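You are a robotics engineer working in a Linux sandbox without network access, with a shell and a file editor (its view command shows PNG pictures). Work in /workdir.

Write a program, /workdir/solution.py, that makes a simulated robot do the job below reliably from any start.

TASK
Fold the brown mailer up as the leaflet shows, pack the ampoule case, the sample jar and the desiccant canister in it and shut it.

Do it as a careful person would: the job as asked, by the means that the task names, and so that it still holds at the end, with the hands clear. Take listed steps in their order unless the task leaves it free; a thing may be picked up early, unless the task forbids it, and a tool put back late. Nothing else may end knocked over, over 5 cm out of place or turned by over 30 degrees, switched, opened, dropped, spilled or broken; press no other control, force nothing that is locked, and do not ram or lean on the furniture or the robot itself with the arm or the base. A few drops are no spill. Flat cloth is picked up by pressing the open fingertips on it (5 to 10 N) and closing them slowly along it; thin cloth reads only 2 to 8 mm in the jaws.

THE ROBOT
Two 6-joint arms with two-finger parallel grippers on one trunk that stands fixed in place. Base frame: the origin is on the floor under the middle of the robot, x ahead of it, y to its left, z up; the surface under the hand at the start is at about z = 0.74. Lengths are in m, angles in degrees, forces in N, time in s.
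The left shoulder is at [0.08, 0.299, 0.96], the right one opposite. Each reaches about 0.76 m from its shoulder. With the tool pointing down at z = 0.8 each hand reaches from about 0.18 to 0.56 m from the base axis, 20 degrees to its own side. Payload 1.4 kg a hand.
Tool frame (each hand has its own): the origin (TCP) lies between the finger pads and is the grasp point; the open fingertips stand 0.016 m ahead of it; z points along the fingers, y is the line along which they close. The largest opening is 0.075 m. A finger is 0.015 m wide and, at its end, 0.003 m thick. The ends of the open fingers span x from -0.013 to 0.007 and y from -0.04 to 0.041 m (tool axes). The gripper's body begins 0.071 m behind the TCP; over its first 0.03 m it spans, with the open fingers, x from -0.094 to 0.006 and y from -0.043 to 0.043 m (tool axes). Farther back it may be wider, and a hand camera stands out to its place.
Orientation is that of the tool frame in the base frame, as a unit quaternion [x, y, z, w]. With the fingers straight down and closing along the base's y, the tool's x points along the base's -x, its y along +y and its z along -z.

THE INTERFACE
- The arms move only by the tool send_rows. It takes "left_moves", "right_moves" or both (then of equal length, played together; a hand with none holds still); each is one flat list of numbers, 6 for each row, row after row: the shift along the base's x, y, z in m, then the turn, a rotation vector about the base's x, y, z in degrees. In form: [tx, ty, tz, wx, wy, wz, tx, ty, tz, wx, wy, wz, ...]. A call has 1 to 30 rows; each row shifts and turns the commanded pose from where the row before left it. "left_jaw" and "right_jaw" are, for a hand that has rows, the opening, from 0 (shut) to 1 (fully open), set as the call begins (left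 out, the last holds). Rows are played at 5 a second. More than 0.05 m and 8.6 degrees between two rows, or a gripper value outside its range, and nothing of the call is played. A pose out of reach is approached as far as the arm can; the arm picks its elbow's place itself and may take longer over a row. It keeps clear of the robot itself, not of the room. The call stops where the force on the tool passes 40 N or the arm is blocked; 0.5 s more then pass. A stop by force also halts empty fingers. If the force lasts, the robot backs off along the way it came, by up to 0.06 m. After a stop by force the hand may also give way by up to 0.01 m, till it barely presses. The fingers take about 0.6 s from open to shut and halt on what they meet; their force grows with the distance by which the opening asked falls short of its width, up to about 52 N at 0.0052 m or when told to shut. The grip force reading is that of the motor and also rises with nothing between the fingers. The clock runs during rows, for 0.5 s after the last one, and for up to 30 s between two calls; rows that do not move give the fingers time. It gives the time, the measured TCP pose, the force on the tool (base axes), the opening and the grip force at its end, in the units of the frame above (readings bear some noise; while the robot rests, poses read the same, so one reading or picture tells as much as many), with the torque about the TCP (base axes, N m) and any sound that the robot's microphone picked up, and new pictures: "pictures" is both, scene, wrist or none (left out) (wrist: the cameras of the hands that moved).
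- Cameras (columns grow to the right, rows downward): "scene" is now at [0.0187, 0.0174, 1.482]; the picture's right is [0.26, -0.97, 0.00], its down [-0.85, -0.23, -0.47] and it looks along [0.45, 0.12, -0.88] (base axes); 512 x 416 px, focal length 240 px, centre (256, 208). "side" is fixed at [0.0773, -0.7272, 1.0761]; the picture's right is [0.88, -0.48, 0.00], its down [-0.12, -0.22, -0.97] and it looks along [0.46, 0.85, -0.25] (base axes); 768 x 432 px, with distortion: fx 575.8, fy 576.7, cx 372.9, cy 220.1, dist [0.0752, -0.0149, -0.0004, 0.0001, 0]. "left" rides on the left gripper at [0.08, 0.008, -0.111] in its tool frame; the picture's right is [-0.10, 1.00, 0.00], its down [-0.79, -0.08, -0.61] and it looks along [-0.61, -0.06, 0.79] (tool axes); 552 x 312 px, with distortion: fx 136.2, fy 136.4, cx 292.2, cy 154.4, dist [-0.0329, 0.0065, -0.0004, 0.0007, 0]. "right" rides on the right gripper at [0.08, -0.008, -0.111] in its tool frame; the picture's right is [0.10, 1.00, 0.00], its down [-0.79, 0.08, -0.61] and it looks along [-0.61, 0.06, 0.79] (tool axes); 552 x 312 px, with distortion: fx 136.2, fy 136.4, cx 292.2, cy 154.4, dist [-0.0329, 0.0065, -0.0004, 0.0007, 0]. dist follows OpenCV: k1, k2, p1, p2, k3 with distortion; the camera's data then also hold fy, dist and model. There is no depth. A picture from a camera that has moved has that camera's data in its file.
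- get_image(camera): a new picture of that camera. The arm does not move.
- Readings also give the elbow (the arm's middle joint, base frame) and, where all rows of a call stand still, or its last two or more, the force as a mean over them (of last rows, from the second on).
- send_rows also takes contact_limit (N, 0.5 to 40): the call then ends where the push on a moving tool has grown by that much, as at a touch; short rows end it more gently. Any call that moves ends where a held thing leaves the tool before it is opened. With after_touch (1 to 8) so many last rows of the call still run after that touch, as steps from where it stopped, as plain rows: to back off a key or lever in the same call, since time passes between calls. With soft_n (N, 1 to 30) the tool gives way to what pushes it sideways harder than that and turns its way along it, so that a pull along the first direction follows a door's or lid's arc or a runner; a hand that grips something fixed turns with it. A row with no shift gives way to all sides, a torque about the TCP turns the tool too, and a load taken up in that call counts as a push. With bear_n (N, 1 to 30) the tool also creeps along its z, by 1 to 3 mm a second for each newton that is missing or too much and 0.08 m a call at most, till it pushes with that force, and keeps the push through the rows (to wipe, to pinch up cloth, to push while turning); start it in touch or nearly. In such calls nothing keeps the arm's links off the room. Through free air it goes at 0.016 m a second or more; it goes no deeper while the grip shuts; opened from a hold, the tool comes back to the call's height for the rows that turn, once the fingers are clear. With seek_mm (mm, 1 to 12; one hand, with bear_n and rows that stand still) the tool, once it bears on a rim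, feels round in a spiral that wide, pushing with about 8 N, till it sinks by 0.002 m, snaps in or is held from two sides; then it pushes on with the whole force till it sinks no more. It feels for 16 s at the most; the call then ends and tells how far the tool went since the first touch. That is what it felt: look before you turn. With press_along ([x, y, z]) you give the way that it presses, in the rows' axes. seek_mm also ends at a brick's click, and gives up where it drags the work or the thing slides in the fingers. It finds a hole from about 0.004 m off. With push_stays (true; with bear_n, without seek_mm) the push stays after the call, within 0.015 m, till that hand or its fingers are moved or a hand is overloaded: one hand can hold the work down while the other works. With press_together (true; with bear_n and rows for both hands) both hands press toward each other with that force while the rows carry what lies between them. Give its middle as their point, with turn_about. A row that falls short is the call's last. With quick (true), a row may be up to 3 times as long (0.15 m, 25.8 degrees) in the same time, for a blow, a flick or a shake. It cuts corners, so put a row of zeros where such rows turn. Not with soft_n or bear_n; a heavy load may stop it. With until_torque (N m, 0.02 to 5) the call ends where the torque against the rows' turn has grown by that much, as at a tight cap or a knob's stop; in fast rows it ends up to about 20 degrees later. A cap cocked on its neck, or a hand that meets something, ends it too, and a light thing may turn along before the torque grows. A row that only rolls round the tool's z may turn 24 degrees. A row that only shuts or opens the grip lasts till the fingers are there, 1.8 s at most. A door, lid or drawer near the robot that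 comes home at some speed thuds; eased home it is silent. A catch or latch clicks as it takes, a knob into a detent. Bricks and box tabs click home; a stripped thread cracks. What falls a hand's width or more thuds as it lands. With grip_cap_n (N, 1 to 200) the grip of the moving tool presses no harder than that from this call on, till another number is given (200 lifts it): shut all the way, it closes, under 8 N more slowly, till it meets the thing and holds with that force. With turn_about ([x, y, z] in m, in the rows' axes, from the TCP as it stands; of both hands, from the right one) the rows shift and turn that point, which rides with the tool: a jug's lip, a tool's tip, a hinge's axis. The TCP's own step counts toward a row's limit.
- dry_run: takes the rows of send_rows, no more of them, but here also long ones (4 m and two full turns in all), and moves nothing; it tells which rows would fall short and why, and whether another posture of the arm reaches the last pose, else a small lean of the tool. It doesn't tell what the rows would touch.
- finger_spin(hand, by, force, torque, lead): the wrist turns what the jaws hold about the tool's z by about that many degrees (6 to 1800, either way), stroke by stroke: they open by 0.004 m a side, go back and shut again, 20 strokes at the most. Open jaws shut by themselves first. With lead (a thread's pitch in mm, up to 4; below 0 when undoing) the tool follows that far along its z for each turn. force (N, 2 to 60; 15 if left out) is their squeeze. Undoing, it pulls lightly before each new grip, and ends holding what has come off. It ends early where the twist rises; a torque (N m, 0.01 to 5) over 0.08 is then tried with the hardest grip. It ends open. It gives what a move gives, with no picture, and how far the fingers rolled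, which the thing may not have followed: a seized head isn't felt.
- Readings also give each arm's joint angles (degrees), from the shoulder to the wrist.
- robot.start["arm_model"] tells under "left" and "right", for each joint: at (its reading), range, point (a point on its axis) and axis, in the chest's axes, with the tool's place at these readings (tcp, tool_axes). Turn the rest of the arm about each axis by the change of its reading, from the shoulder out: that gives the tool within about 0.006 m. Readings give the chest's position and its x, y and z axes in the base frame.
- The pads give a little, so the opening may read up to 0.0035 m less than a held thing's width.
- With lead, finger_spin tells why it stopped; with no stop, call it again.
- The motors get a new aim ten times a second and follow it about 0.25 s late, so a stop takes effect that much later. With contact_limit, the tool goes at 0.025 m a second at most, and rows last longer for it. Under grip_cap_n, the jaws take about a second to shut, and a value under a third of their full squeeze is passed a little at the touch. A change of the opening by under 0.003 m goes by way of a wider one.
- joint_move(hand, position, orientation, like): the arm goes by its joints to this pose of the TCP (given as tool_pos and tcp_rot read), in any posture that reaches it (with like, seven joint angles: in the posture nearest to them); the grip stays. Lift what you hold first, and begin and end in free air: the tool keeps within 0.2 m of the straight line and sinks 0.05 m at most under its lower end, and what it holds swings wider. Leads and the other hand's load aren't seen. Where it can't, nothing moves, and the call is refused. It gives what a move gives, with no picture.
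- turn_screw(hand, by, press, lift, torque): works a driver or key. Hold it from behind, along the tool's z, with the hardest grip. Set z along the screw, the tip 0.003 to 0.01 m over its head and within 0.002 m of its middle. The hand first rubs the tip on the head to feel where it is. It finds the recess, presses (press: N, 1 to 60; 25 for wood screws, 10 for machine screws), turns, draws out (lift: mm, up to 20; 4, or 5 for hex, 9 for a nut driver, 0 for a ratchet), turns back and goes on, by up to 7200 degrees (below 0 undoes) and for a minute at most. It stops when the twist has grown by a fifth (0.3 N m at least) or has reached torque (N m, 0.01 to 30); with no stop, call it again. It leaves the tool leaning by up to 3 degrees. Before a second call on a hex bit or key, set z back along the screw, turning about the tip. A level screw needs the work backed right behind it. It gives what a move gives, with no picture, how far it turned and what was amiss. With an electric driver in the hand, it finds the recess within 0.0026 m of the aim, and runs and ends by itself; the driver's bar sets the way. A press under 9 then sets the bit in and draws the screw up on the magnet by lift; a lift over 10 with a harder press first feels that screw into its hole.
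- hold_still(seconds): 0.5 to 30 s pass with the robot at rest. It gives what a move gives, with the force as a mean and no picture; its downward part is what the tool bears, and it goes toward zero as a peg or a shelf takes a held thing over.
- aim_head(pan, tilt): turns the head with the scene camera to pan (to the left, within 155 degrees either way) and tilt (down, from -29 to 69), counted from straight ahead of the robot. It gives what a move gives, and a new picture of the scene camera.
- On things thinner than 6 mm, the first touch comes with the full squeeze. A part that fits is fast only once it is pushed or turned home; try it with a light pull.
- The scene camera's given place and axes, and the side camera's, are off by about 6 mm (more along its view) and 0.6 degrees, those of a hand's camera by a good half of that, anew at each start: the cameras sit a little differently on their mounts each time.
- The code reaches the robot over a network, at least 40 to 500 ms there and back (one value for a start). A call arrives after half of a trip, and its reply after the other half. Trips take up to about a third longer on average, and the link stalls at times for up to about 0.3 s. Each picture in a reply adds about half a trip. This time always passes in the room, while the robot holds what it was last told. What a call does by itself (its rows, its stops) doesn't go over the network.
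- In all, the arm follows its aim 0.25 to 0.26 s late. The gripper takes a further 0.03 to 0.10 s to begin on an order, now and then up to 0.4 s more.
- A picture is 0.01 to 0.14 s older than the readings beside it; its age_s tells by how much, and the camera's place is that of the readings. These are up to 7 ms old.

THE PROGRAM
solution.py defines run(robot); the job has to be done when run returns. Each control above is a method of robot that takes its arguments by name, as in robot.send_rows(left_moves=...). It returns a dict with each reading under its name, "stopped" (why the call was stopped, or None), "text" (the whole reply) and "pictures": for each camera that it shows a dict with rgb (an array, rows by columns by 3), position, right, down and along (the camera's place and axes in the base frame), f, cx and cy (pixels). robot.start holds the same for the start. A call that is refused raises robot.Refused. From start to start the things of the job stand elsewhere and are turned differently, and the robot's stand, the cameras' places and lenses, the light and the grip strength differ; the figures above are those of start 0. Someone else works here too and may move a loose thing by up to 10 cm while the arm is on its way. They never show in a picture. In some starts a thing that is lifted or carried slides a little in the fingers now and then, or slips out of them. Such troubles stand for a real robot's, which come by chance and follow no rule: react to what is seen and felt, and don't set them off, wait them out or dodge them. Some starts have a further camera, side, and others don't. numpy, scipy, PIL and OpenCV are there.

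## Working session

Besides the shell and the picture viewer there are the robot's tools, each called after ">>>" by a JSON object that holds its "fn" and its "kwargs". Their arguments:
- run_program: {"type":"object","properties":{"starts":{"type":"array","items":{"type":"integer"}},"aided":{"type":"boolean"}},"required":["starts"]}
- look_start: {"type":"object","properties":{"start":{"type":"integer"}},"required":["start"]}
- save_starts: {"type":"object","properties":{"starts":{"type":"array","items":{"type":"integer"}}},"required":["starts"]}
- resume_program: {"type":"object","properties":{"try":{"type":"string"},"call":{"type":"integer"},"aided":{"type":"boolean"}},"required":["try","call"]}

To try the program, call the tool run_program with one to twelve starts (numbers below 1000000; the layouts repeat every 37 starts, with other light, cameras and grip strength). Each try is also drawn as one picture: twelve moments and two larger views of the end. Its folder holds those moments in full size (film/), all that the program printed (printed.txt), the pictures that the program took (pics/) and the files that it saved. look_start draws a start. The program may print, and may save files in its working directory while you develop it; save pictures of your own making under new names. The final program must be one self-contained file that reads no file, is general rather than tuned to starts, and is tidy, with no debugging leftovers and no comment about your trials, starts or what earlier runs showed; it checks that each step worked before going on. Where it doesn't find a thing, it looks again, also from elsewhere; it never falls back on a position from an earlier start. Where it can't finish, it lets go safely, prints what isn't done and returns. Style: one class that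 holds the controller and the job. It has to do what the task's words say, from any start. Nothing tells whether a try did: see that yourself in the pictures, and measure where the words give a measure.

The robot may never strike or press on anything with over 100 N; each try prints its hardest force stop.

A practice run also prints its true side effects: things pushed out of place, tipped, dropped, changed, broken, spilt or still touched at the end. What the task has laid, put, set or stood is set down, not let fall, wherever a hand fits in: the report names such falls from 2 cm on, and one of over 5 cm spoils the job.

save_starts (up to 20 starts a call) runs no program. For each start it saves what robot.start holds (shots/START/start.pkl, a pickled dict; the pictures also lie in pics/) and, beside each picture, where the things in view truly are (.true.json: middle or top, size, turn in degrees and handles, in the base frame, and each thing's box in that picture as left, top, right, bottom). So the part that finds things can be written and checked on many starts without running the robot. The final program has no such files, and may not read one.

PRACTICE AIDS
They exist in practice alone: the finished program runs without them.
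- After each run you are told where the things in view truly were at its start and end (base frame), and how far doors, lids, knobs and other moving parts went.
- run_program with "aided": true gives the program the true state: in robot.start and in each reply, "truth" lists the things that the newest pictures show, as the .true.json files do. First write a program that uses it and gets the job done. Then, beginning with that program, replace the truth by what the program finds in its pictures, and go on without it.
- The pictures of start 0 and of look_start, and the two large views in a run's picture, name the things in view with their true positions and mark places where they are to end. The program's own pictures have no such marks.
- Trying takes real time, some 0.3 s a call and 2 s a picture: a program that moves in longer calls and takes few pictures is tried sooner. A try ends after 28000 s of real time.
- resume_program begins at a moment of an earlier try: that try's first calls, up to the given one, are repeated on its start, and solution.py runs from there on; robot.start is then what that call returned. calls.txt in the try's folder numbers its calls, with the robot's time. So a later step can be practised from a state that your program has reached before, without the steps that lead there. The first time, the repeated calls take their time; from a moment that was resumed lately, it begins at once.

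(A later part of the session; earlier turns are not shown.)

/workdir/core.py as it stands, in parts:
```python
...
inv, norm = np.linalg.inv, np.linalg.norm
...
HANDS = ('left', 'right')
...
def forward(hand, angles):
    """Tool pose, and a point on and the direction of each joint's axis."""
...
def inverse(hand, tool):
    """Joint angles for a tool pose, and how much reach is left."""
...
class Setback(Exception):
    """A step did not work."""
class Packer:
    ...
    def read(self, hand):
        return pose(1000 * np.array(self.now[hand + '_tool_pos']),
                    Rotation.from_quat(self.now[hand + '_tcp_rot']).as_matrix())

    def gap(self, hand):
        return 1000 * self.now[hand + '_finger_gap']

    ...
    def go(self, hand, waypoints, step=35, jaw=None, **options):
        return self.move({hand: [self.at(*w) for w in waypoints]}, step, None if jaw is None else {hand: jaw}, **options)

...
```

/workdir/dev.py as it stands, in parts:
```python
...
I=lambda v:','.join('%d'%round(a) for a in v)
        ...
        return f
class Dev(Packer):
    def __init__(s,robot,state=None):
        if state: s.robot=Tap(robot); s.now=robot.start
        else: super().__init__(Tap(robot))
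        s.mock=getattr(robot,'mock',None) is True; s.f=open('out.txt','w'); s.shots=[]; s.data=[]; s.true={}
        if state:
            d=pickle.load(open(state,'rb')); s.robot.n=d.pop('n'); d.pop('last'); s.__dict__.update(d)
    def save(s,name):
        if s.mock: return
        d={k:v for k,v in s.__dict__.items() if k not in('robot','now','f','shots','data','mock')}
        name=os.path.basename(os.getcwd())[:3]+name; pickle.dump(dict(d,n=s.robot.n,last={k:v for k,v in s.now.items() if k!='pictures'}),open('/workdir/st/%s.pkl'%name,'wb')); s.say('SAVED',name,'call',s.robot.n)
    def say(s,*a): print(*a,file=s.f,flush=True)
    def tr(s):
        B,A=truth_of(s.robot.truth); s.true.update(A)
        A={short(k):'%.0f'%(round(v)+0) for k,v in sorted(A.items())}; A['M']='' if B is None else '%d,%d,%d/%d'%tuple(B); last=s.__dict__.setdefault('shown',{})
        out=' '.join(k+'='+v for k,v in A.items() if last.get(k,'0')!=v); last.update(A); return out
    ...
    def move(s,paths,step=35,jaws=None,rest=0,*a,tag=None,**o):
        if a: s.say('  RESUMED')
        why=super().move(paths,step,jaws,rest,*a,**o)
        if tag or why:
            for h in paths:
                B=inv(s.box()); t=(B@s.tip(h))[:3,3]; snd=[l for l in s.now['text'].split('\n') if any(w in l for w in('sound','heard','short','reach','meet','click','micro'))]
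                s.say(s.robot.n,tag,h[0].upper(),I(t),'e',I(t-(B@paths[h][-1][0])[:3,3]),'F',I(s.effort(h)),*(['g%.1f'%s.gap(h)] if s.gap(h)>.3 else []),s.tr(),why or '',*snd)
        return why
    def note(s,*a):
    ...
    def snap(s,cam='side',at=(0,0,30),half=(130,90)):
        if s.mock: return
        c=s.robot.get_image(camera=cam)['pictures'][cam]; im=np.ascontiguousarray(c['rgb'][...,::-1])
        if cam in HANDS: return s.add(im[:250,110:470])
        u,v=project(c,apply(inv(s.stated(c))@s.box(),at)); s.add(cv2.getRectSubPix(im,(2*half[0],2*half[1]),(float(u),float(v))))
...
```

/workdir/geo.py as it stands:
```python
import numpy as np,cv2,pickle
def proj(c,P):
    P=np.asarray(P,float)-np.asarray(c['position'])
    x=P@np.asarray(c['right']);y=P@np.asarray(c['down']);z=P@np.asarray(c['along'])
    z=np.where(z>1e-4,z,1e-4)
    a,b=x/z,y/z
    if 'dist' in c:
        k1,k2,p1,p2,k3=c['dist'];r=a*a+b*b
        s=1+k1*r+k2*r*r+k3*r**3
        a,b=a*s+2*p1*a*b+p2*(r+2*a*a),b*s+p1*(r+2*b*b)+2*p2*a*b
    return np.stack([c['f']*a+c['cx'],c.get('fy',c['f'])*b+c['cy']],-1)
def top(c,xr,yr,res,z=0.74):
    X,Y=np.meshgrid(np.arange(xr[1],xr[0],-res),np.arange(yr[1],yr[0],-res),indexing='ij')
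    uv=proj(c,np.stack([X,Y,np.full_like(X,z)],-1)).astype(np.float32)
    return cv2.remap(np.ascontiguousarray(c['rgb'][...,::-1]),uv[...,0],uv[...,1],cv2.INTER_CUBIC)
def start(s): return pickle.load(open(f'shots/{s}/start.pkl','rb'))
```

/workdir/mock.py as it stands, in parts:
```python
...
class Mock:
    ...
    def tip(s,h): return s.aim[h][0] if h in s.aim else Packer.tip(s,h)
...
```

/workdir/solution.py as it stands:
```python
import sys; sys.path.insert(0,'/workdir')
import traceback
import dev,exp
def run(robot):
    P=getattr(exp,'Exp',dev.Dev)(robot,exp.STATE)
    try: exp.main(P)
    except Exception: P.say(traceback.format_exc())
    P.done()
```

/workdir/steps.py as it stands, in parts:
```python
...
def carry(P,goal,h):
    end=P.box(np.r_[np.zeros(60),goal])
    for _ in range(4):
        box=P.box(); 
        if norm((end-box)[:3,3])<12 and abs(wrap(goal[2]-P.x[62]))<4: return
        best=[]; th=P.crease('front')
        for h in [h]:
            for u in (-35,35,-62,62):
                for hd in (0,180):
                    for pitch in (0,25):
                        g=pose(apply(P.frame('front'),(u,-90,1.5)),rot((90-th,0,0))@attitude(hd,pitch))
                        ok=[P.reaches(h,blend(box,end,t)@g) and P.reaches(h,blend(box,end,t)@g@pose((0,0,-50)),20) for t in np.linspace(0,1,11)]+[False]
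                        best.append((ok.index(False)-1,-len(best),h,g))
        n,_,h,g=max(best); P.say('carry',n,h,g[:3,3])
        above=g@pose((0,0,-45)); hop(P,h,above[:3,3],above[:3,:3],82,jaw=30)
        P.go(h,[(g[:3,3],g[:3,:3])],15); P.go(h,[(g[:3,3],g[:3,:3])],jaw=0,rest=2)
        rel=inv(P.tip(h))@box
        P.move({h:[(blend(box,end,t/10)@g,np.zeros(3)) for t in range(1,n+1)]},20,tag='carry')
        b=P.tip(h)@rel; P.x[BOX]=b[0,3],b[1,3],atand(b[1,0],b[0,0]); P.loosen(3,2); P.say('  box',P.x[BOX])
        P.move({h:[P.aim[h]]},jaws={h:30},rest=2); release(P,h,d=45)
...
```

```bash
cd /workdir && cat v/last.txt
```

```text
carry 10 left [-62.  -52.3  37.5]
53 carry L 40,-16,79 e -22,21,41 F -4,6,-22 lid=-47 M=415,97,-179/0 
  box [408.4  27.7 -90. ]
carry 10 left [-35.  -52.3  37.5]
59 carry L -57,-36,78 e 20,19,41 F 0,6,-31 back=90 
  box [405.7  69.3 -89.8]
  see right 319 49 384,72,-86
  see left 290 22 384,71,-86
  see scene 334 33 384,70,-86
SAVED 041b0 call 65
66 None R 156,-49,83 e -19,41,3 F 0,0,0 Lbe=-44 lid=-49 Rfe=-41 M=444,226,145/0 out of reach right hand out of reach, approached as far as the arm can: row 18 (row 18: joint 6 at its end (1 is at the shoulder); short by 0.004 m and 2.0 degrees)
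67 None L -41,-36,153 e 1,-36,53 F 0,0,0  out of reach left hand out of reach, approached as far as the arm can: row 4 (row 4: the arm would meet the other arm; short by 0.009 m and 2.0 degrees)
68 None L -40,-34,149 e 2,-34,79 F 0,0,0  out of reach left hand out of reach, approached as far as the arm can: row 1 (row 1: the arm would meet the other arm; short by 0.033 m and 4.0 degrees)
69 None L -40,-34,149 e 2,-34,143 F 0,0,0  out of reach left hand out of reach, approached as far as the arm can: row 1 (row 1: the arm would meet the other arm; short by 0.031 m and 3.0 degrees)
70 None R 156,-50,81 e -9,60,36 F 0,0,0  out of reach right hand out of reach, approached as far as the arm can: row 1 (row 1: joint 6 at its end (1 is at the shoulder); short by 0.021 m and 5.0 degrees)
71 beside R 154,-56,81 e 38,54,63 F 0,0,0  out of reach right hand out of reach, approached as far as the arm can: row 1 (row 1: joint 6 at its end (1 is at the shoulder); short by 0.02 m and 4.0 degrees)
72 round R 152,-57,79 e 29,15,51 F 0,0,0  out of reach right hand out of reach, approached as far as the arm can: row 1 (row 1: joint 6 at its end (1 is at the shoulder); short by 0.021 m and 5.0 degrees)
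73 None R 150,-57,77 e 28,-18,51 F 0,0,0  out of reach right hand out of reach, approached as far as the arm can: row 1 (row 1: joint 6 at its end (1 is at the shoulder); short by 0.02 m and 5.0 degrees)
73 bend 40 2 [ 149 -129] 0.0  right hand out of reach, approached as far as the arm can: row 1 (row 1: joint 6 at its end (1 is at the shoulder); short by 0.02 m and 5.0 degrees)
74 None R 149,-55,71 e 28,-18,45 F 0,0,0  out of reach right hand out of reach, approached as far as the arm can: row 1 (row 1: joint 6 at its end (1 is at the shoulder); short by 0.019 m and 4.0 degrees)
74 bend 42 4 [ 148 -123] 0.0  right hand out of reach, approached as far as the arm can: row 1 (row 1: joint 6 at its end (1 is at the shoulder); short by 0.019 m and 4.0 degrees)
75 None R 146,-56,69 e 26,-20,43 F 0,0,0  out of reach right hand out of reach, approached as far as the arm can: row 1 (row 1: joint 6 at its end (1 is at the shoulder); short by 0.017 m and 4.0 degrees)
75 bend 44 4 [ 145 -121] 0.0  right hand out of reach, approached as far as the arm can: row 1 (row 1: joint 6 at its end (1 is at the shoulder); short by 0.017 m and 4.0 degrees)
76 None R 144,-53,64 e 24,-17,38 F 0,0,0 M=444,227,145/0 out of reach right hand out of reach, approached as far as the arm can: row 1 (row 1: joint 6 at its end (1 is at the shoulder); short by 0.015 m and 4.0 degrees)
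76 bend 44 8 [ 143 -115] 0.0  right hand out of reach, approached as far as the arm can: row 1 (row 1: joint 6 at its end (1 is at the shoulder); short by 0.015 m and 4.0 degrees)
77 None R 142,-53,62 e 24,-19,36 F 0,0,0  out of reach right hand out of reach, approached as far as the arm can: row 1 (row 1: joint 6 at its end (1 is at the shoulder); short by 0.016 m and 5.0 degrees)
77 bend 48 8 [ 141 -114] 0.0  right hand out of reach, approached as far as the arm can: row 1 (row 1: joint 6 at its end (1 is at the shoulder); short by 0.016 m and 5.0 degrees)
78 None R 141,-52,59 e 22,-18,33 F 0,0,0  out of reach right hand out of reach, approached as far as the arm can: row 1 (row 1: joint 6 at its end (1 is at the shoulder); short by 0.018 m and 5.0 degrees)
78 bend 48 9 [ 139 -111] 0.0  right hand out of reach, approached as far as the arm can: row 1 (row 1: joint 6 at its end (1 is at the shoulder); short by 0.018 m and 5.0 degrees)
79 None R 138,-52,57 e 20,-19,32 F 0,0,0  out of reach right hand out of reach, approached as far as the arm can: row 1 (row 1: joint 6 at its end (1 is at the shoulder); short by 0.016 m and 5.0 degrees)
79 bend 49 10 [ 136 -109] 0.0  right hand out of reach, approached as far as the arm can: row 1 (row 1: joint 6 at its end (1 is at the shoulder); short by 0.016 m and 5.0 degrees)
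80 None R 136,-51,55 e 18,-18,30 F 0,0,0  out of reach right hand out of reach, approached as far as the arm can: row 1 (row 1: joint 6 at its end (1 is at the shoulder); short by 0.017 m and 5.0 degrees)
80 bend 50 12 [ 134 -107] 0.0  right hand out of reach, approached as far as the arm can: row 1 (row 1: joint 6 at its end (1 is at the shoulder); short by 0.017 m and 5.0 degrees)
81 None R 136,-52,55 e 19,-20,30 F 0,0,0  out of reach right hand out of reach, approached as far as the arm can: row 1 (row 1: joint 6 at its end (1 is at the shoulder); short by 0.016 m and 5.0 degrees)
81 bend 52 12 [ 134 -107] 0.0  right hand out of reach, approached as far as the arm can: row 1 (row 1: joint 6 at its end (1 is at the shoulder); short by 0.016 m and 5.0 degrees)
83 back R 136,-51,55 e 24,-25,29 F 0,0,0  out of reach right hand out of reach, approached as far as the arm can: row 1 (row 1: the arm would meet the robot's body; short by 0.019 m and 4.0 degrees)
84 None R 135,-52,55 e -16,-26,9 F 0,0,0  out of reach right hand out of reach, approached as far as the arm can: row 1 (row 1: joint 6 at its end (1 is at the shoulder); short by 0.01 m and 5.0 degrees)
85 None R 135,-52,55 e -30,-164,10 F 0,0,0  out of reach right hand out of reach, approached as far as the arm can: row 1 (row 1: joint 6 at its end (1 is at the shoulder); short by 0.011 m and 6.0 degrees)
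86 beside R 135,-52,55 e 19,-164,37 F 0,0,0  out of reach right hand out of reach, approached as far as the arm can: row 1 (row 1: joint 6 at its end (1 is at the shoulder); short by 0.015 m and 7.0 degrees)
87 round R 135,-52,55 e 12,-122,28 F 0,0,0  out of reach right hand out of reach, approached as far as the arm can: row 1 (row 1: joint 6 at its end (1 is at the shoulder); short by 0.014 m and 7.0 degrees)
88 None R 135,-52,55 e 15,-90,29 F 0,0,0  out of reach right hand out of reach, approached as far as the arm can: row 1 (row 1: joint 6 at its end (1 is at the shoulder); short by 0.009 m and 7.0 degrees)
88 bend 40 70 [204 109] 0.0  right hand out of reach, approached as far as the arm can: row 1 (row 1: joint 6 at its end (1 is at the shoulder); short by 0.009 m and 7.0 degrees)
89 None R 135,-52,55 e 53,-74,29 F 0,0,0  out of reach right hand out of reach, approached as far as the arm can: row 1 (row 1: joint 6 at its end (1 is at the shoulder); short by 0.008 m and 7.0 degrees)
89 bend 110 70 [204 109] 0.0  right hand out of reach, approached as far as the arm can: row 1 (row 1: joint 6 at its end (1 is at the shoulder); short by 0.008 m and 7.0 degrees)
90 None R 135,-52,55 e 53,-74,29 F 0,0,0  out of reach right hand out of reach, approached as far as the arm can: row 1 (row 1: joint 6 at its end (1 is at the shoulder); short by 0.007 m and 7.0 degrees)
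90 bend 110 70 [204 109] 0.0  right hand out of reach, approached as far as the arm can: row 1 (row 1: joint 6 at its end (1 is at the shoulder); short by 0.007 m and 7.0 degrees)
91 None R 135,-52,55 e 53,-74,29 F 0,0,0  out of reach right hand out of reach, approached as far as the arm can: row 1 (row 1: joint 6 at its end (1 is at the shoulder); short by 0.008 m and 7.0 degrees)
91 bend 110 70 [204 109] 0.0  right hand out of reach, approached as far as the arm can: row 1 (row 1: joint 6 at its end (1 is at the shoulder); short by 0.008 m and 7.0 degrees)
92 None R 135,-52,55 e 53,-74,29 F 0,0,0  out of reach right hand out of reach, approached as far as the arm can: row 1 (row 1: joint 6 at its end (1 is at the shoulder); short by 0.007 m and 7.0 degrees)
92 bend 110 70 [204 109] 0.0  right hand out of reach, approached as far as the arm can: row 1 (row 1: joint 6 at its end (1 is at the shoulder); short by 0.007 m and 7.0 degrees)
93 None R 135,-52,55 e 53,-74,29 F 0,0,0  out of reach right hand out of reach, approached as far as the arm can: row 1 (row 1: joint 6 at its end (1 is at the shoulder); short by 0.006 m and 7.0 degrees)
93 bend 110 70 [204 109] 0.0  right hand out of reach, approached as far as the arm can: row 1 (row 1: joint 6 at its end (1 is at the shoulder); short by 0.006 m and 7.0 degrees)
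94 None R 135,-53,55 e 53,-74,29 F 0,0,0  out of reach right hand out of reach, approached as far as the arm can: row 1 (row 1: joint 6 at its end (1 is at the shoulder); short by 0.007 m and 7.0 degrees)
94 bend 110 70 [204 109] 0.0  right hand out of reach, approached as far as the arm can: row 1 (row 1: joint 6 at its end (1 is at the shoulder); short by 0.007 m and 7.0 degrees)
95 None R 135,-52,55 e 53,-74,29 F 0,0,0  out of reach right hand out of reach, approached as far as the arm can: row 1 (row 1: joint 6 at its end (1 is at the shoulder); short by 0.007 m and 7.0 degrees)
95 bend 110 70 [204 109] 0.0  right hand out of reach, approached as far as the arm can: row 1 (row 1: joint 6 at its end (1 is at the shoulder); short by 0.007 m and 7.0 degrees)
96 None R 135,-53,55 e 53,-74,29 F 0,0,0  out of reach right hand out of reach, approached as far as the arm can: row 1 (row 1: joint 6 at its end (1 is at the shoulder); short by 0.007 m and 7.0 degrees)
96 bend 110 70 [204 109] 0.0  right hand out of reach, approached as far as the arm can: row 1 (row 1: joint 6 at its end (1 is at the shoulder); short by 0.007 m and 7.0 degrees)
98 back R 135,-53,55 e 25,-79,29 F 0,0,0  out of reach right hand out of reach, approached as far as the arm can: row 1 (row 1: joint 6 at its end (1 is at the shoulder); short by 0.009 m and 7.0 degrees)
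99 None R 135,-53,55 e -15,-79,9 F 0,0,0  out of reach right hand out of reach, approached as far as the arm can: row 1 (row 1: joint 6 at its end (1 is at the shoulder); short by 0.008 m and 7.0 degrees)
100 None L -96,-12,224 e -56,22,-15 F 0,0,0  out of reach left hand out of reach, approached as far as the arm can: row 4 (row 4: joint 4 at its end (1 is at the shoulder); short by 0.018 m and 0.0 degrees)
101 None L -94,-13,215 e 76,-13,85 F 0,0,0  out of reach left hand out of reach, approached as far as the arm can: row 1 (row 1: joint 4 at its end (1 is at the shoulder); short by 0.007 m and 3.0 degrees)
102 None R 135,-44,92 e 0,9,-18 F 0,0,0  out of reach right hand out of reach, approached as far as the arm can: row 2 (row 2: the arm would meet the other arm; short by 0.008 m and 0.0 degrees)
103 None R 135,-44,93 e -35,-44,-37 F 0,0,0  out of reach right hand out of reach, approached as far as the arm can: row 1 (row 1: the arm would meet the other arm; short by 0.017 m and 6.0 degrees)
  see right 340 22 417,105,-179
  see left 315 7 418,106,-178
  see scene 308 13 418,106,-178
105 None L -115,48,213 e 60,138,133 F 0,0,0  out of reach left hand out of reach, approached as far as the arm can: row 1 (row 1: joint 4 at its end (1 is at the shoulder); short by 0.018 m and 5.0 degrees)
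106 None R 86,163,93 e 0,0,-7 F 0,0,0  out of reach right hand out of reach, approached as far as the arm can: row 1 (row 1: the arm would meet the other arm; short by 0.016 m and 1.0 degrees)
107 None R 86,163,93 e 44,163,-7 F 0,0,0  out of reach right hand out of reach, approached as far as the arm can: row 1 (row 1: the arm would meet the other arm; short by 0.005 m and 7.0 degrees)
108 None R 86,163,93 e 44,163,23 F 0,0,0  out of reach right hand out of reach, approached as far as the arm can: row 1 (row 1: joint 6 at its end (1 is at the shoulder); short by 0.018 m and 7.0 degrees)
109 None R 86,163,93 e 44,163,87 F 0,0,0  out of reach right hand out of reach, approached as far as the arm can: row 1 (row 1: joint 6 at its end (1 is at the shoulder); short by 0.018 m and 7.0 degrees)
110 None L -112,47,206 e 53,157,161 F 0,0,0  out of reach left hand out of reach, approached as far as the arm can: row 1 (row 1: joint 4 at its end (1 is at the shoulder); short by 0.017 m and 5.0 degrees)
111 beside L -110,45,201 e 6,155,183 F 0,0,0  out of reach left hand out of reach, approached as far as the arm can: row 1 (row 1: joint 4 at its end (1 is at the shoulder); short by 0.018 m and 5.0 degrees)
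112 round L -108,43,196 e 15,115,168 F 0,0,0  out of reach left hand out of reach, approached as far as the arm can: row 1 (row 1: joint 4 at its end (1 is at the shoulder); short by 0.018 m and 6.0 degrees)
113 None L -107,44,193 e 14,83,167 F 0,0,0  out of reach left hand out of reach, approached as far as the arm can: row 1 (row 1: joint 4 at its end (1 is at the shoulder); short by 0.014 m and 5.0 degrees)
113 bend 40 83 [-179 -249] 0.0  left hand out of reach, approached as far as the arm can: row 1 (row 1: joint 4 at its end (1 is at the shoulder); short by 0.014 m and 5.0 degrees)
114 None L -105,42,187 e -29,64,162 F 0,0,0  out of reach left hand out of reach, approached as far as the arm can: row 1 (row 1: joint 4 at its end (1 is at the shoulder); short by 0.015 m and 6.0 degrees)
114 bend 123 84 [-178 -243] 0.0  left hand out of reach, approached as far as the arm can: row 1 (row 1: joint 4 at its end (1 is at the shoulder); short by 0.015 m and 6.0 degrees)
115 None L -105,41,183 e -29,63,158 F 0,0,0  out of reach left hand out of reach, approached as far as the arm can: row 1 (row 1: joint 4 at its end (1 is at the shoulder); short by 0.017 m and 6.0 degrees)
115 bend 124 84 [-176 -239] 0.0  left hand out of reach, approached as far as the arm can: row 1 (row 1: joint 4 at its end (1 is at the shoulder); short by 0.017 m and 6.0 degrees)
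116 None L -104,39,181 e -28,62,156 F 0,0,0  out of reach left hand out of reach, approached as far as the arm can: row 1 (row 1: joint 4 at its end (1 is at the shoulder); short by 0.015 m and 6.0 degrees)
116 bend 124 84 [-175 -237] 0.0  left hand out of reach, approached as far as the arm can: row 1 (row 1: joint 4 at its end (1 is at the shoulder); short by 0.015 m and 6.0 degrees)
117 None L -103,39,179 e -27,62,154 F 0,0,0  out of reach left hand out of reach, approached as far as the arm can: row 1 (row 1: joint 4 at its end (1 is at the shoulder); short by 0.014 m and 6.0 degrees)
117 bend 124 85 [-175 -235] 0.0  left hand out of reach, approached as far as the arm can: row 1 (row 1: joint 4 at its end (1 is at the shoulder); short by 0.014 m and 6.0 degrees)
118 None L -101,39,175 e -26,62,150 F 0,0,0  out of reach left hand out of reach, approached as far as the arm can: row 1 (row 1: joint 4 at its end (1 is at the shoulder); short by 0.017 m and 6.0 degrees)
118 bend 125 87 [-174 -231] 0.0  left hand out of reach, approached as far as the arm can: row 1 (row 1: joint 4 at its end (1 is at the shoulder); short by 0.017 m and 6.0 degrees)
119 None L -99,37,171 e -24,60,146 F 0,0,0  out of reach left hand out of reach, approached as far as the arm can: row 1 (row 1: joint 4 at its end (1 is at the shoulder); short by 0.017 m and 6.0 degrees)
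119 bend 127 88 [-172 -228] 0.0  left hand out of reach, approached as far as the arm can: row 1 (row 1: joint 4 at its end (1 is at the shoulder); short by 0.017 m and 6.0 degrees)
120 None L -97,37,166 e -23,60,141 F 0,0,0  out of reach left hand out of reach, approached as far as the arm can: row 1 (row 1: joint 4 at its end (1 is at the shoulder); short by 0.015 m and 6.0 degrees)
120 bend 128 89 [-172 -222] 0.0  left hand out of reach, approached as far as the arm can: row 1 (row 1: joint 4 at its end (1 is at the shoulder); short by 0.015 m and 6.0 degrees)
121 None L -97,36,165 e -24,60,139 F 0,0,0  out of reach left hand out of reach, approached as far as the arm can: row 1 (row 1: joint 4 at its end (1 is at the shoulder); short by 0.014 m and 6.0 degrees)
121 bend 129 89 [-172 -221] 0.0  left hand out of reach, approached as far as the arm can: row 1 (row 1: joint 4 at its end (1 is at the shoulder); short by 0.014 m and 6.0 degrees)
123 back L -96,34,162 e 16,61,137 F 0,0,0  out of reach left hand out of reach, approached as far as the arm can: row 1 (row 1: joint 4 at its end (1 is at the shoulder); short by 0.016 m and 6.0 degrees)
124 None L -95,34,159 e 57,61,114 F 0,0,0  out of reach left hand out of reach, approached as far as the arm can: row 1 (row 1: joint 4 at its end (1 is at the shoulder); short by 0.014 m and 6.0 degrees)
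125 None L -94,34,157 e 71,-78,112 F 0,0,0  out of reach left hand out of reach, approached as far as the arm can: row 1 (row 1: joint 4 at its end (1 is at the shoulder); short by 0.016 m and 6.0 degrees)
126 beside L -94,34,157 e 22,-78,139 F 0,0,0  out of reach left hand out of reach, approached as far as the arm can: row 1 (row 1: joint 4 at its end (1 is at the shoulder); short by 0.023 m and 7.0 degrees)
127 round L -92,35,154 e 31,-35,127 F 0,0,0  out of reach left hand out of reach, approached as far as the arm can: row 1 (row 1: joint 4 at its end (1 is at the shoulder); short by 0.018 m and 7.0 degrees)
128 None L -92,35,154 e 28,-4,127 F 0,0,0  out of reach left hand out of reach, approached as far as the arm can: row 1 (row 1: joint 4 at its end (1 is at the shoulder); short by 0.019 m and 7.0 degrees)
128 bend 40 101 [-109  205] 0.0  left hand out of reach, approached as far as the arm can: row 1 (row 1: joint 4 at its end (1 is at the shoulder); short by 0.019 m and 7.0 degrees)
129 None L -91,35,152 e -22,7,125 F 0,0,0  out of reach left hand out of reach, approached as far as the arm can: row 1 (row 1: joint 4 at its end (1 is at the shoulder); short by 0.016 m and 6.0 degrees) right hand out of reach, approached as far as the arm can: row 1 (row 1: the arm would meet the other arm; short by 0.018 m and 3.0 degrees)
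129 bend 141 103 [-109  204] 0.0  left hand out of reach, approached as far as the arm can: row 1 (row 1: joint 4 at its end (1 is at the shoulder); short by 0.016 m and 6.0 degrees) right hand out of reach, approached as far as the arm can: row 1 (row 1: the arm would meet the other arm; short by 0.018 m and 3.0 degrees)
130 None L -91,35,152 e -23,6,125 F 0,0,0  out of reach left hand out of reach, approached as far as the arm can: row 1 (row 1: joint 4 at its end (1 is at the shoulder); short by 0.018 m and 7.0 degrees)
130 bend 143 104 [-108  204] 0.0  left hand out of reach, approached as far as the arm can: row 1 (row 1: joint 4 at its end (1 is at the shoulder); short by 0.018 m and 7.0 degrees)
131 None L -89,35,149 e -22,6,123 F 0,0,0  out of reach left hand out of reach, approached as far as the arm can: row 1 (row 1: joint 4 at its end (1 is at the shoulder); short by 0.015 m and 6.0 degrees)
131 bend 144 108 [-108  201] 0.0  left hand out of reach, approached as far as the arm can: row 1 (row 1: joint 4 at its end (1 is at the shoulder); short by 0.015 m and 6.0 degrees)
132 None L -87,36,144 e -21,5,117 F 0,0,0  out of reach left hand out of reach, approached as far as the arm can: row 1 (row 1: joint 4 at its end (1 is at the shoulder); short by 0.015 m and 6.0 degrees)
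132 bend 148 114 [-108  196] 0.0  left hand out of reach, approached as far as the arm can: row 1 (row 1: joint 4 at its end (1 is at the shoulder); short by 0.015 m and 6.0 degrees)
133 None L -84,36,139 e -20,3,113 F 0,0,0  out of reach left hand out of reach, approached as far as the arm can: row 1 (row 1: joint 4 at its end (1 is at the shoulder); short by 0.014 m and 6.0 degrees)
133 bend 154 125 [-108  191] 0.0  left hand out of reach, approached as far as the arm can: row 1 (row 1: joint 4 at its end (1 is at the shoulder); short by 0.014 m and 6.0 degrees)
134 None L -84,37,139 e -23,1,113 F 0,0,0  out of reach left hand out of reach, approached as far as the arm can: row 1 (row 1: joint 4 at its end (1 is at the shoulder); short by 0.016 m and 7.0 degrees)
134 bend 162 124 [-107  191] 0.0  left hand out of reach, approached as far as the arm can: row 1 (row 1: joint 4 at its end (1 is at the shoulder); short by 0.016 m and 7.0 degrees)
135 None L -83,36,138 e -22,0,112 F 0,0,0  out of reach left hand out of reach, approached as far as the arm can: row 1 (row 1: joint 4 at its end (1 is at the shoulder); short by 0.016 m and 7.0 degrees)
135 bend 162 128 [-108  190] 0.0  left hand out of reach, approached as far as the arm can: row 1 (row 1: joint 4 at its end (1 is at the shoulder); short by 0.016 m and 7.0 degrees)
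136 None L -83,36,138 e -22,0,111 F 0,0,0  out of reach left hand out of reach, approached as far as the arm can: row 1 (row 1: joint 4 at its end (1 is at the shoulder); short by 0.016 m and 7.0 degrees)
136 bend 162 128 [-108  190] 0.0  left hand out of reach, approached as far as the arm can: row 1 (row 1: joint 4 at its end (1 is at the shoulder); short by 0.016 m and 7.0 degrees)
138 back L -82,36,136 e 28,9,110 F 0,0,0  out of reach left hand out of reach, approached as far as the arm can: row 1 (row 1: joint 4 at its end (1 is at the shoulder); short by 0.016 m and 7.0 degrees)
139 None L -81,36,134 e 69,9,87 F 0,0,0  out of reach left hand out of reach, approached as far as the arm can: row 1 (row 1: joint 4 at its end (1 is at the shoulder); short by 0.016 m and 7.0 degrees)
140 None R 122,179,113 e 36,16,-71 F 0,0,0  out of reach right hand out of reach, approached as far as the arm can: row 2 (row 2: the arm would meet the other arm; short by 0.004 m and 0.0 degrees)
141 None L -81,36,134 e 89,36,4 F 0,0,0  out of reach left hand out of reach, approached as far as the arm can: row 1 (row 1: the arm would meet the other arm; short by 0.007 m and 6.0 degrees)
142 None R 122,178,113 e -48,178,-17 F 0,0,0  out of reach right hand out of reach, approached as far as the arm can: row 1 (row 1: the arm would meet the other arm; short by 0.031 m and 6.0 degrees)
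  see right 261 245 443,228,146
  see left 208 152 445,227,146
  see scene 243 152 445,227,146
SAVED 041b1 call 143
```

```bash
cd /workdir && ls runs/041_start36/film runs/041_start36/pics | head -40; head -20 runs/041_start36/calls.txt | cut -c1-150; sed -n 44,62p runs/041_start36/calls.txt | cut -c1-200; python - <<'E'
import pickle,numpy as np
L=pickle.load(open('runs/041_start36/log.pkl','rb'))
for i,(n,k,r) in enumerate(L[:14]):
    print(47+i,n,{a:(len(b)//6 if 'moves' in a else b) for a,b in k.items()},r['time'],r['left_tool_pos'],r['left_finger_gap'],r['left_force'],r['stopped'])
E
```

```text
runs/041_start36/film:
00_0s.png
01_20s.png
02_39s.png
03_56s.png
04_83s.png
05_114s.png
06_137s.png
07_168s.png
08_197s.png
09_221s.png
10_262s.png
11_268s.png

runs/041_start36/pics:
085_right.json
085_right.png
085_scene.json
085_scene.png
086_left.json
086_left.png
128_right.json
128_right.png
128_scene.json
128_scene.png
129_left.json
129_left.png
170_right.json
170_right.png
170_scene.json
170_scene.png
171_left.json
171_left.png
172_scene.json
172_scene.png
1 1.9 s send_rows
2 4.6 s send_rows
3 7.5 s send_rows
4 9.4 s send_rows
5 10.7 s send_rows
6 13.9 s send_rows
7 14.9 s send_rows
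8 17.3 s send_rows
9 19.9 s send_rows
10 21.6 s send_rows
11 23.4 s send_rows
12 25.6 s send_rows
13 27.4 s send_rows
14 29.4 s send_rows
15 32.4 s send_rows
16 36.0 s send_rows
17 38.8 s send_rows
18 41.6 s send_rows
19 44.0 s send_rows
20 46.3 s send_rows
44 130.0 s hold_still
45 134.2 s send_rows
46 135.9 s send_rows
47 137.1 s send_rows
48 138.1 s send_rows
49 140.7 s send_rows
50 142.4 s send_rows
51 143.6 s send_rows
52 145.4 s send_rows
53 150.0 s send_rows
54 151.4 s send_rows
55 152.6 s send_rows
56 159.2 s send_rows
57 160.4 s send_rows
58 161.8 s send_rows
59 164.4 s send_rows
60 165.8 s send_rows
61 167.0 s send_rows
62 167.8 s send_rows
47 send_rows {'pictures': 'none', 'right_moves': 3} 137.1 [0.4074, 0.1101, 0.8769] 0.0 [-0.6, 0.4, -1.4] None
48 send_rows {'pictures': 'none', 'right_moves': 2} 138.1 [0.4075, 0.1101, 0.877] 0.0 [0.4, -0.8, -1.9] None
49 send_rows {'pictures': 'none', 'right_moves': 10} 140.7 [0.4077, 0.1101, 0.8772] 0.0 [0.2, -0.8, -1.5] None
50 send_rows {'pictures': 'none', 'left_moves': 4, 'left_jaw': 0.4} 142.4 [0.4907, 0.1359, 0.8754] 0.0301 [-5.8, 1.2, -1.2] None
51 send_rows {'pictures': 'none', 'left_moves': 3} 143.6 [0.4951, 0.1359, 0.8329] 0.0301 [1.6, -0.9, 1.5] None
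52 send_rows {'pictures': 'none', 'left_moves': 3, 'left_jaw': 0.0} 145.4 [0.4941, 0.1365, 0.8314] 0.0 [-0.1, -0.5, 0.9] None
53 send_rows {'pictures': 'none', 'left_moves': 20} 150.0 [0.3723, 0.1168, 0.829] 0.0 [3.0, -0.3, 0.0] None
54 send_rows {'pictures': 'none', 'left_moves': 3, 'left_jaw': 0.4} 151.4 [0.372, 0.1165, 0.8288] 0.0303 [2.7, -1.2, -0.7] None
55 send_rows {'pictures': 'none', 'left_moves': 3} 152.6 [0.3723, 0.1159, 0.8763] 0.0303 [-2.2, 1.3, -1.0] None
56 send_rows {'pictures': 'none', 'left_moves': 28, 'left_jaw': 0.4} 159.2 [0.3818, 0.0483, 0.883] 0.0303 [-5.3, 4.9, -0.9] None
57 send_rows {'pictures': 'none', 'left_moves': 3} 160.4 [0.3768, 0.0487, 0.8338] 0.0303 [2.0, -2.3, 0.8] None
58 send_rows {'pictures': 'none', 'left_moves': 3, 'left_jaw': 0.0} 161.8 [0.376, 0.0493, 0.833] 0.0 [0.8, -0.1, 0.6] None
59 send_rows {'pictures': 'none', 'left_moves': 10} 164.4 [0.3737, 0.0905, 0.8316] 0.0 [2.6, -2.9, -1.7] None
60 send_rows {'pictures': 'none', 'left_moves': 3, 'left_jaw': 0.4} 165.8 [0.3733, 0.0909, 0.8318] 0.0302 [2.3, -1.6, -0.7] None
```

View /workdir/runs/041_start36/film.png

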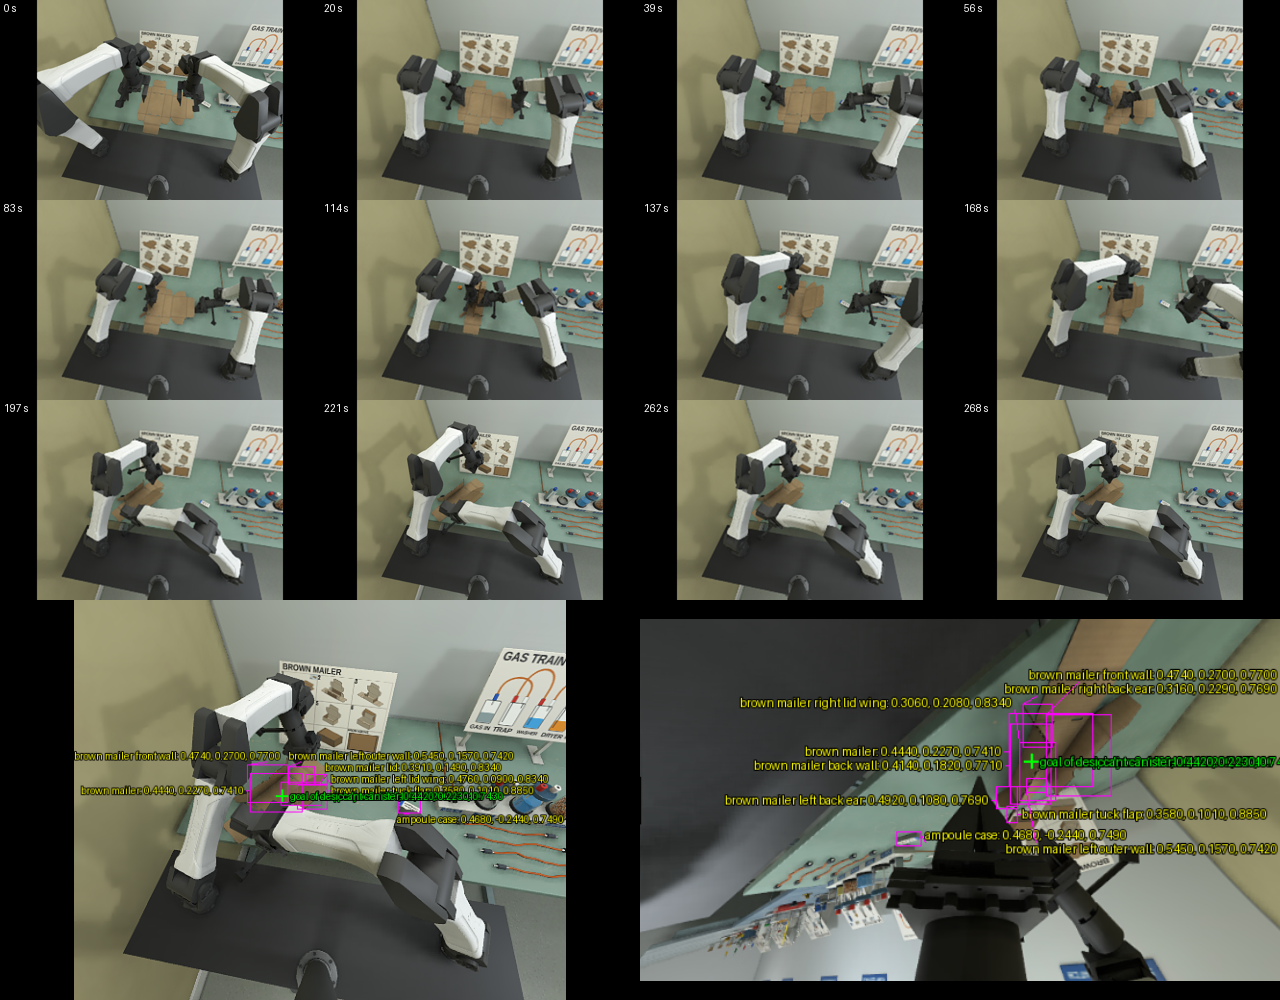

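```bash
cd /workdir && python - <<'E'
import pickle
d=pickle.load(open('st/040a2.pkl','rb')); print(d['last']['left_tool_pos'],d['last']['right_tool_pos'],d['sent']['left'][:3,3],d['sent']['right'][:3,3])
L=pickle.load(open('runs/041_start36/log.pkl','rb')); print(L[0][2]['left_tool_pos'])
L=pickle.load(open('runs/040_start36/log.pkl','rb'))
for i,(n,k,r) in enumerate(L[:42]):
    if r.get('stopped'): print(i+6,r['stopped'])
E
cat runs/040_start36/out.txt | head -50 | cut -c1-200
```

```text
[0.3857, 0.1262, 0.8374] [0.3852, -0.2066, 0.8072] [388.4501914  123.01294425 845.91291843] [ 392.21488115 -211.56801534  813.64298021]
[0.4074, 0.1101, 0.8769]
9 push R 31,269,1 e 1,-1,1 F 0,-9,-3 M=416,98,-179/0 
10 lift R 36,197,105 e 6,-18,-13 F -1,-2,1 back=-2 front=1 lid=4 M=416,98,-179/1 
    52.22090593693673 -22.787411742672987
11 off R 31,282,28 e 1,-1,-2 F 0,0,1  
12 push R 32,270,0 e 2,0,0 F 0,-9,-2  
13 lift R 30,222,110 e 0,8,-9 F 1,-8,-2 back=5 front=0 lid=40 tuck=6 M=416,98,-179/0 
    45.72161685890191 -2.308286598125079
14 off R 32,286,24 e 2,3,-1 F 0,-1,1 back=0 lid=15 tuck=1 
16 up R 28,19,262 e -2,0,2 F -1,-2,0 back=14 front=50 lid=36 Rout=3 tuck=2 M=415,117,-179/50 
18 front set front=16 lid=14 Rout=0 tuck=1 M=415,98,-180/0
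21 under L 33,-99,8 e 3,0,-4 F 1,-1,1 back=0 front=21 
22 bend 40 45 [ 32 -99] 2.7 front=44
23 bend 70 58 [ 31 -97] 5.3 front=56
24 bend 83 80 [ 31 -97] 5.3 front=78
25 bend 105 106 [ 31 -97] 3.9 front=103
26 bend 131 134 [ 32 -98] 1.6 front=132
27 crush L 32,-14,28 e 2,-1,-3 F 1,12,-19 front=147 Lfe=-27 lid=13 Rbe=1 Rfe=-27 Rout=1 M=415,96,-180/0 
28 held 163.3 [  32.  -102.5] front=160 Lfe=-77 Rfe=-77
29 back L 31,-88,79 e 1,-3,-1 F 0,1,0 front=96 Lfe=-44 Rfe=-44 
34 up R 30,52,198 e 0,1,-2 F 0,-1,0 back=61 front=94 lid=41 tuck=3 
35 in R 28,101,20 e -2,3,2 F 0,-2,0 back=35 lid=23 tuck=1 M=415,96,-179/0 
36 bend 50 49 [ 29 105] 3.5 back=48 lid=19
37 bend 74 65 [ 29 102] 5.1 back=65
38 bend 90 86 [ 29 100] 5.0 back=86 lid=16
39 bend 111 106 [29 99] 8.0 back=106 lid=-11 tuck=0
40 bend 131 126 [ 29 100] 11.3 back=127 front=93 lid=-38 Rbe=0 Rout=0 tuck=-3
41 bend 132 134 [ 29 101] 10.7 back=135 Lbe=-1 lid=-48 Rbe=-1
42 crush R 30,14,31 e 0,4,-2 F 1,-16,-24 back=146 Lbe=-23 lid=-62 Rbe=-23 tuck=-2 M=415,97,-179/0 
43 held 161.5 [ 30.3 102.5] back=160 Lbe=-77 lid=-81 Rbe=-77 tuck=-1 M=415,97,-180/0
44 held 161.8 [ 30.6 102.7] back=161 M=414,97,-180/0
45 back R 34,288,57 e 4,-2,-3 F 0,1,1 back=91 lid=-46 Rbe=-44 
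SAVED 040a2 call 46
carry 10 right [ 35.  -52.4  37.5]
50 None R 48,-46,86 e -6,4,6 F 0,0,0 g29.8 back=121 Lbe=-44 lid=-47 M=350,242,-177/0 out of reach right hand out of reach, approached as far as the arm can: row 13 (row 13: the arm would meet the othe
51 None R 48,-46,86 e -6,4,8 F 0,0,0 g29.8  out of reach right hand out of reach, approached as far as the arm can: row 1 (row 1: the arm would meet the other arm; short by 0.016 m and 2.0 degrees)
54 carry R 70,68,22 e 9,6,-16 F 3,5,12 back=92 lid=-44 M=347,276,173/0 
  box [392.7  64.7 -89.8]
carry 10 left [-35.  -52.4  37.5]
62 carry L -42,-41,37 e -1,-1,0 F 0,0,1 back=74 Lbe=-35 lid=-48 Rbe=-42 Rout=-2 M=335,261,179/37 
  box [406.7  72.2 -89.8]
  see right 343 15 370,55,-73
  see left 301 3 379,53,-70
  see scene 336 2 379,53,-70
SAVED 040b0 call 68
```

```bash
cd /workdir && python - <<'E'
s=open('dev.py').read()
s=s.replace("""s.robot.n=d.pop('n'); d.pop('last'); s.__dict__.update(d)""","""s.robot.n=d.pop('n'); last=d.pop('last'); s.__dict__.update(d)
            for h in HANDS:
                new=s.read(h); s.now=last; old=s.read(h); s.now=robot.start
                if norm((new-old)[:3,3])>2:
                    dq=inverse(h,new)[0]-inverse(h,old)[0]; s.sent[h]=forward(h,inverse(h,s.sent[h])[0]+dq)[0]; s.angles[h]=s.angles[h]+dq; s.aim[h]=(s.tip(h),s.aim[h][1]); s.say('RESYNC',h,I((new-old)[:3,3]))""")
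s=s.replace("""s.tr(),why or '',*snd)
        return why""","""s.tr(),(why or '')[:150],*[l[:170] for l in snd])
        if why and s.strict and not a: raise Setback(why)
        return why""")
s=s.replace("class Dev(Packer):\n","class Dev(Packer):\n    strict=True\n")
open('dev.py','w').write(s)
s=open('solution.py').read()
s=s.replace("P.say(traceback.format_exc())","P.say(traceback.format_exc()[-500:]); P.snap()")
open('solution.py','w').write(s)
s=open('steps.py').read()
s=s.replace("""P.go(h,[(g[:3,3],g[:3,:3])],jaw=0,rest=2)
        rel=""","""P.go(h,[(g[:3,3],g[:3,:3])],jaw=0,rest=2,tag='grasp')
        if not P.mock and P.gap(h)<.3: raise Setback('empty')
        rel=""")
open('steps.py','w').write(s)
E
python mock.py 36 | head
```

```text
grasp l:front=-2
carry llim=19 l:front=-4
[('l', array([-62., -52.,  37.]))] llim=19
[('l', array([-62., -52.,  82.]))] llim=19
[('l', array([-62., -52., 110.]))] llim=19
[('l', array([-42.,   0.,   6.]))] l:floor=2
round r:Rfe=-3
round r:Rbe=-2
[('r', array([62., 34., 26.]))] r:back=3 r:Rbe=3
[('l', array([-42.,   0.,  96.]))] l:floor=2
```

>>> {"fn": "resume_program", "kwargs": {"try": "040_start36", "call": 46, "aided": true}}

```text
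start 36: the program ran to its end; ended at 277 s after 73 calls; force stops 0; side effects: none; picture: runs/042_start36/film.png
truly, at the start (base frame, m): brown mailer middle [0.416, 0.098, 0.741], turned -179.0 degrees; ampoule case middle [0.468, -0.249, 0.749], turned -117.0 degrees; brown mailer inside top [0.416, 0.094, 0.743], turned -179.0 degrees; sample jar middle [0.409, 0.336, 0.752], turned 157.0 degrees; desiccant canister middle [0.53, 0.244, 0.748], turned 15.0 degrees; brown mailer right lid wing middle [0.314, -0.068, 0.741], turned to 0.0 degrees (shut 90.0, open 0.0); brown mailer lid middle [0.417, -0.067, 0.741], turned to -0.0 degrees (shut 90.0, open 0.0); brown mailer tuck flap middle [0.418, -0.144, 0.741], turned to -0.0 degrees (shut 90.0, open 0.0); brown mailer right back ear middle [0.303, 0.015, 0.741], turned to 0.0 degrees (shut 90.0, open 0.0); brown mailer back wall middle [0.416, 0.015, 0.741], turned to -0.0 degrees (shut 90.0, open 0.0); brown mailer right front ear middle [0.301, 0.178, 0.741], turned to -0.0 degrees (shut 90.0, open 0.0); brown mailer right outer wall middle [0.293, 0.097, 0.741], turned to -0.0 degrees (shut 90.0, open 0.0); brown mailer right wall top middle [0.261, 0.096, 0.741], turned to -0.0 degrees (shut 90.0, open 0.0); brown mailer right inner wall middle [0.229, 0.096, 0.741], turned to -0.0 degrees (shut 90.0, open 0.0); brown mailer left lid wing middle [0.52, -0.066, 0.741], turned to 0.0 degrees (shut 90.0, open 0.0); brown mailer front wall middle [0.415, 0.18, 0.741], turned to 0.0 degrees (shut 90.0, open 0.0)
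truly, at the end (base frame, m): brown mailer middle [0.435, 0.075, 0.741], turned -89.0 degrees; ampoule case middle [0.468, -0.244, 0.749], turned -116.0 degrees; brown mailer inside top [0.439, 0.075, 0.743], turned -89.0 degrees; sample jar middle [0.408, 0.338, 0.752], turned 159.0 degrees; desiccant canister middle [0.429, 0.313, 0.748], turned -97.0 degrees; brown mailer right lid wing middle [0.536, -0.025, 0.834], turned to -0.0 degrees (shut 90.0, open 0.0); brown mailer right front ear middle [0.384, -0.039, 0.769], turned to -7.2 degrees (shut 90.0, open 0.0); brown mailer left front ear middle [0.377, 0.187, 0.769], turned to -9.5 degrees (shut 90.0, open 0.0); brown mailer right wall top middle [0.438, -0.08, 0.742], turned to 1.1 degrees (shut 90.0, open 0.0); brown mailer right inner wall middle [0.439, -0.111, 0.743], turned to 0.2 degrees (shut 90.0, open 0.0); brown mailer right outer wall middle [0.438, -0.047, 0.742], turned to 0.3 degrees (shut 90.0, open 0.0); brown mailer right back ear middle [0.51, -0.03, 0.768], turned to -44.2 degrees (shut 90.0, open 0.0); brown mailer left inner wall middle [0.43, 0.262, 0.742], turned to 0.2 degrees (shut 90.0, open 0.0); brown mailer left wall top middle [0.431, 0.23, 0.742], turned to 0.7 degrees (shut 90.0, open 0.0); brown mailer left outer wall middle [0.432, 0.198, 0.742], turned to 0.1 degrees (shut 90.0, open 0.0); brown mailer left lid wing middle [0.531, 0.181, 0.834], turned to -0.0 degrees (shut 90.0, open 0.0)
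truly, parts that move: brown mailer right lid wing turns from 90 (shut) to 0 (open) degrees: 0 at the start, 0 to 0 on the way, -0 at the end; brown mailer lid turns from 90 (shut) to 0 (open) degrees: -0 at the start, -46.6 to -0 on the way, -46 at the end; brown mailer tuck flap turns from 90 (shut) to 0 (open) degrees: -0 at the start, -1.2 to -0 on the way, -1.2 at the end; brown mailer right back ear turns from 90 (shut) to 0 (open) degrees: 0 at the start, -44.5 to 0 on the way, -44.2 at the end; brown mailer back wall turns from 90 (shut) to 0 (open) degrees: -0 at the start, -0 to 91.1 on the way, 86.2 at the end; brown mailer right front ear turns from 90 (shut) to 0 (open) degrees: -0 at the start, -55.3 to 15.5 on the way, -7.2 at the end; brown mailer right outer wall turns from 90 (shut) to 0 (open) degrees: -0 at the start, -4.7 to 0.3 on the way, 0.3 at the end; brown mailer right wall top turns from 90 (shut) to 0 (open) degrees: -0 at the start, -0 to 3.4 on the way, 1.1 at the end
```

```bash
cd /workdir && cut -c1-220 v/last.txt | head -70
```

```text
RESYNC left 21,-16,39
carry 10 left [-62.  -52.3  37.5]
52 grasp L -63,-53,38 e -1,-1,1 F 0,0,-1 g2.4 front=92 Lbe=-44 lid=-47 M=415,97,-179/0 
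53 carry L 58,-34,37 e -3,2,0 F 1,-1,2 g2.4 back=88 lid=-46 M=408,73,-90/0 
  box [409.7  67.8 -89.7]
  see right 324 197 407,74,-89
  see left 299 155 409,74,-90
  see scene 332 276 409,74,-90
SAVED 042b0 call 59
65 beside R 113,-127,9 e -3,-17,-9 F 7,2,6 front=86 Rfe=-55 
66 round R 131,-102,15 e 8,-29,-12 F -1,6,0 front=97 Rfe=-26 
67 bend 40 10 [133 -60] 5.9 front=109 Rfe=6 M=409,73,-90/0
68 bend 50 21 [133 -59] 8.3 front=111 Rout=-1 Rrim=1 M=414,75,-87/0
69 bend 61 68 [121 -78] 6.3 front=112 Lout=2 Rfe=16 Rout=-5 Rrim=3 M=421,77,-82/1
70 bend 108 227 [112 -78] -0.9 front=106 Rfe=15 Rout=-2 Rrim=2 M=422,78,-82/1
72 back R 100,-42,21 e -12,-15,-5 F 5,2,1 front=104 Lout=1 Rfe=11 Rout=-1 M=424,77,-81/0 
75 beside R 112,106,11 e -4,-6,-7 F 2,-1,-1 front=96 Rout=0 Rrim=1 
76 round R 116,54,11 e -7,-17,-15 F 3,-1,0 Rfe=2 M=423,77,-82/0 
77 bend 40 68 [127  65] -3.9 
78 bend 108 119 [130  73] -6.0 front=95 Rfe=-2
79 bend 159 157 [131  72] -3.8 
81 back R 104,18,18 e -6,-9,-10 F 4,-1,0 front=92 Rfe=-8 M=423,76,-82/0 
  see right 341 199 423,76,-81
  see left 283 158 424,77,-81
  see scene 334 272 424,77,-81
94 beside L -117,-111,18 e -1,-1,0 F 2,0,-4  
95 round L -129,-79,23 e -6,-6,-4 F 4,3,-4 front=112 Lfe=-25 M=424,76,-82/0 
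96 bend 40 25 [-127  -75] 5.2 front=113 Lfe=4 Lout=0 M=425,76,-83/0
97 bend 65 56 [-119  -83] 9.6 back=87 front=115 Lrim=1 Rfe=-7 M=431,75,-86/0
98 bend 96 153 [-119  -92] -0.2 back=86 front=112 Lfe=-9 M=434,74,-88/0
99 bend 162 166 [-123  -83] -0.4 front=115 Lfe=-10
101 back L -104,-32,28 e 7,-5,3 F -1,1,-4 front=113 Lfe=1 M=434,74,-89/0 
104 beside L -115,111,18 e 1,-1,0 F 0,0,-1 front=96 
105 round L -119,62,21 e 4,-10,-4 F -1,-1,0 Lfe=-10 M=434,75,-89/0 
106 bend 40 57 [-125   75] 0.1 
107 bend 97 102 [-123   78] -1.1 
108 bend 142 147 [-122   78] 0.4 
109 bend 162 168 [-123   79] -0.7 
111 back L -110,31,28 e 0,3,1 F 0,-1,-1  
  see right 314 182 436,75,-88
  see left 356 214 436,75,-88
  see scene 333 283 436,75,-88
SAVED 042b1 call 118
```

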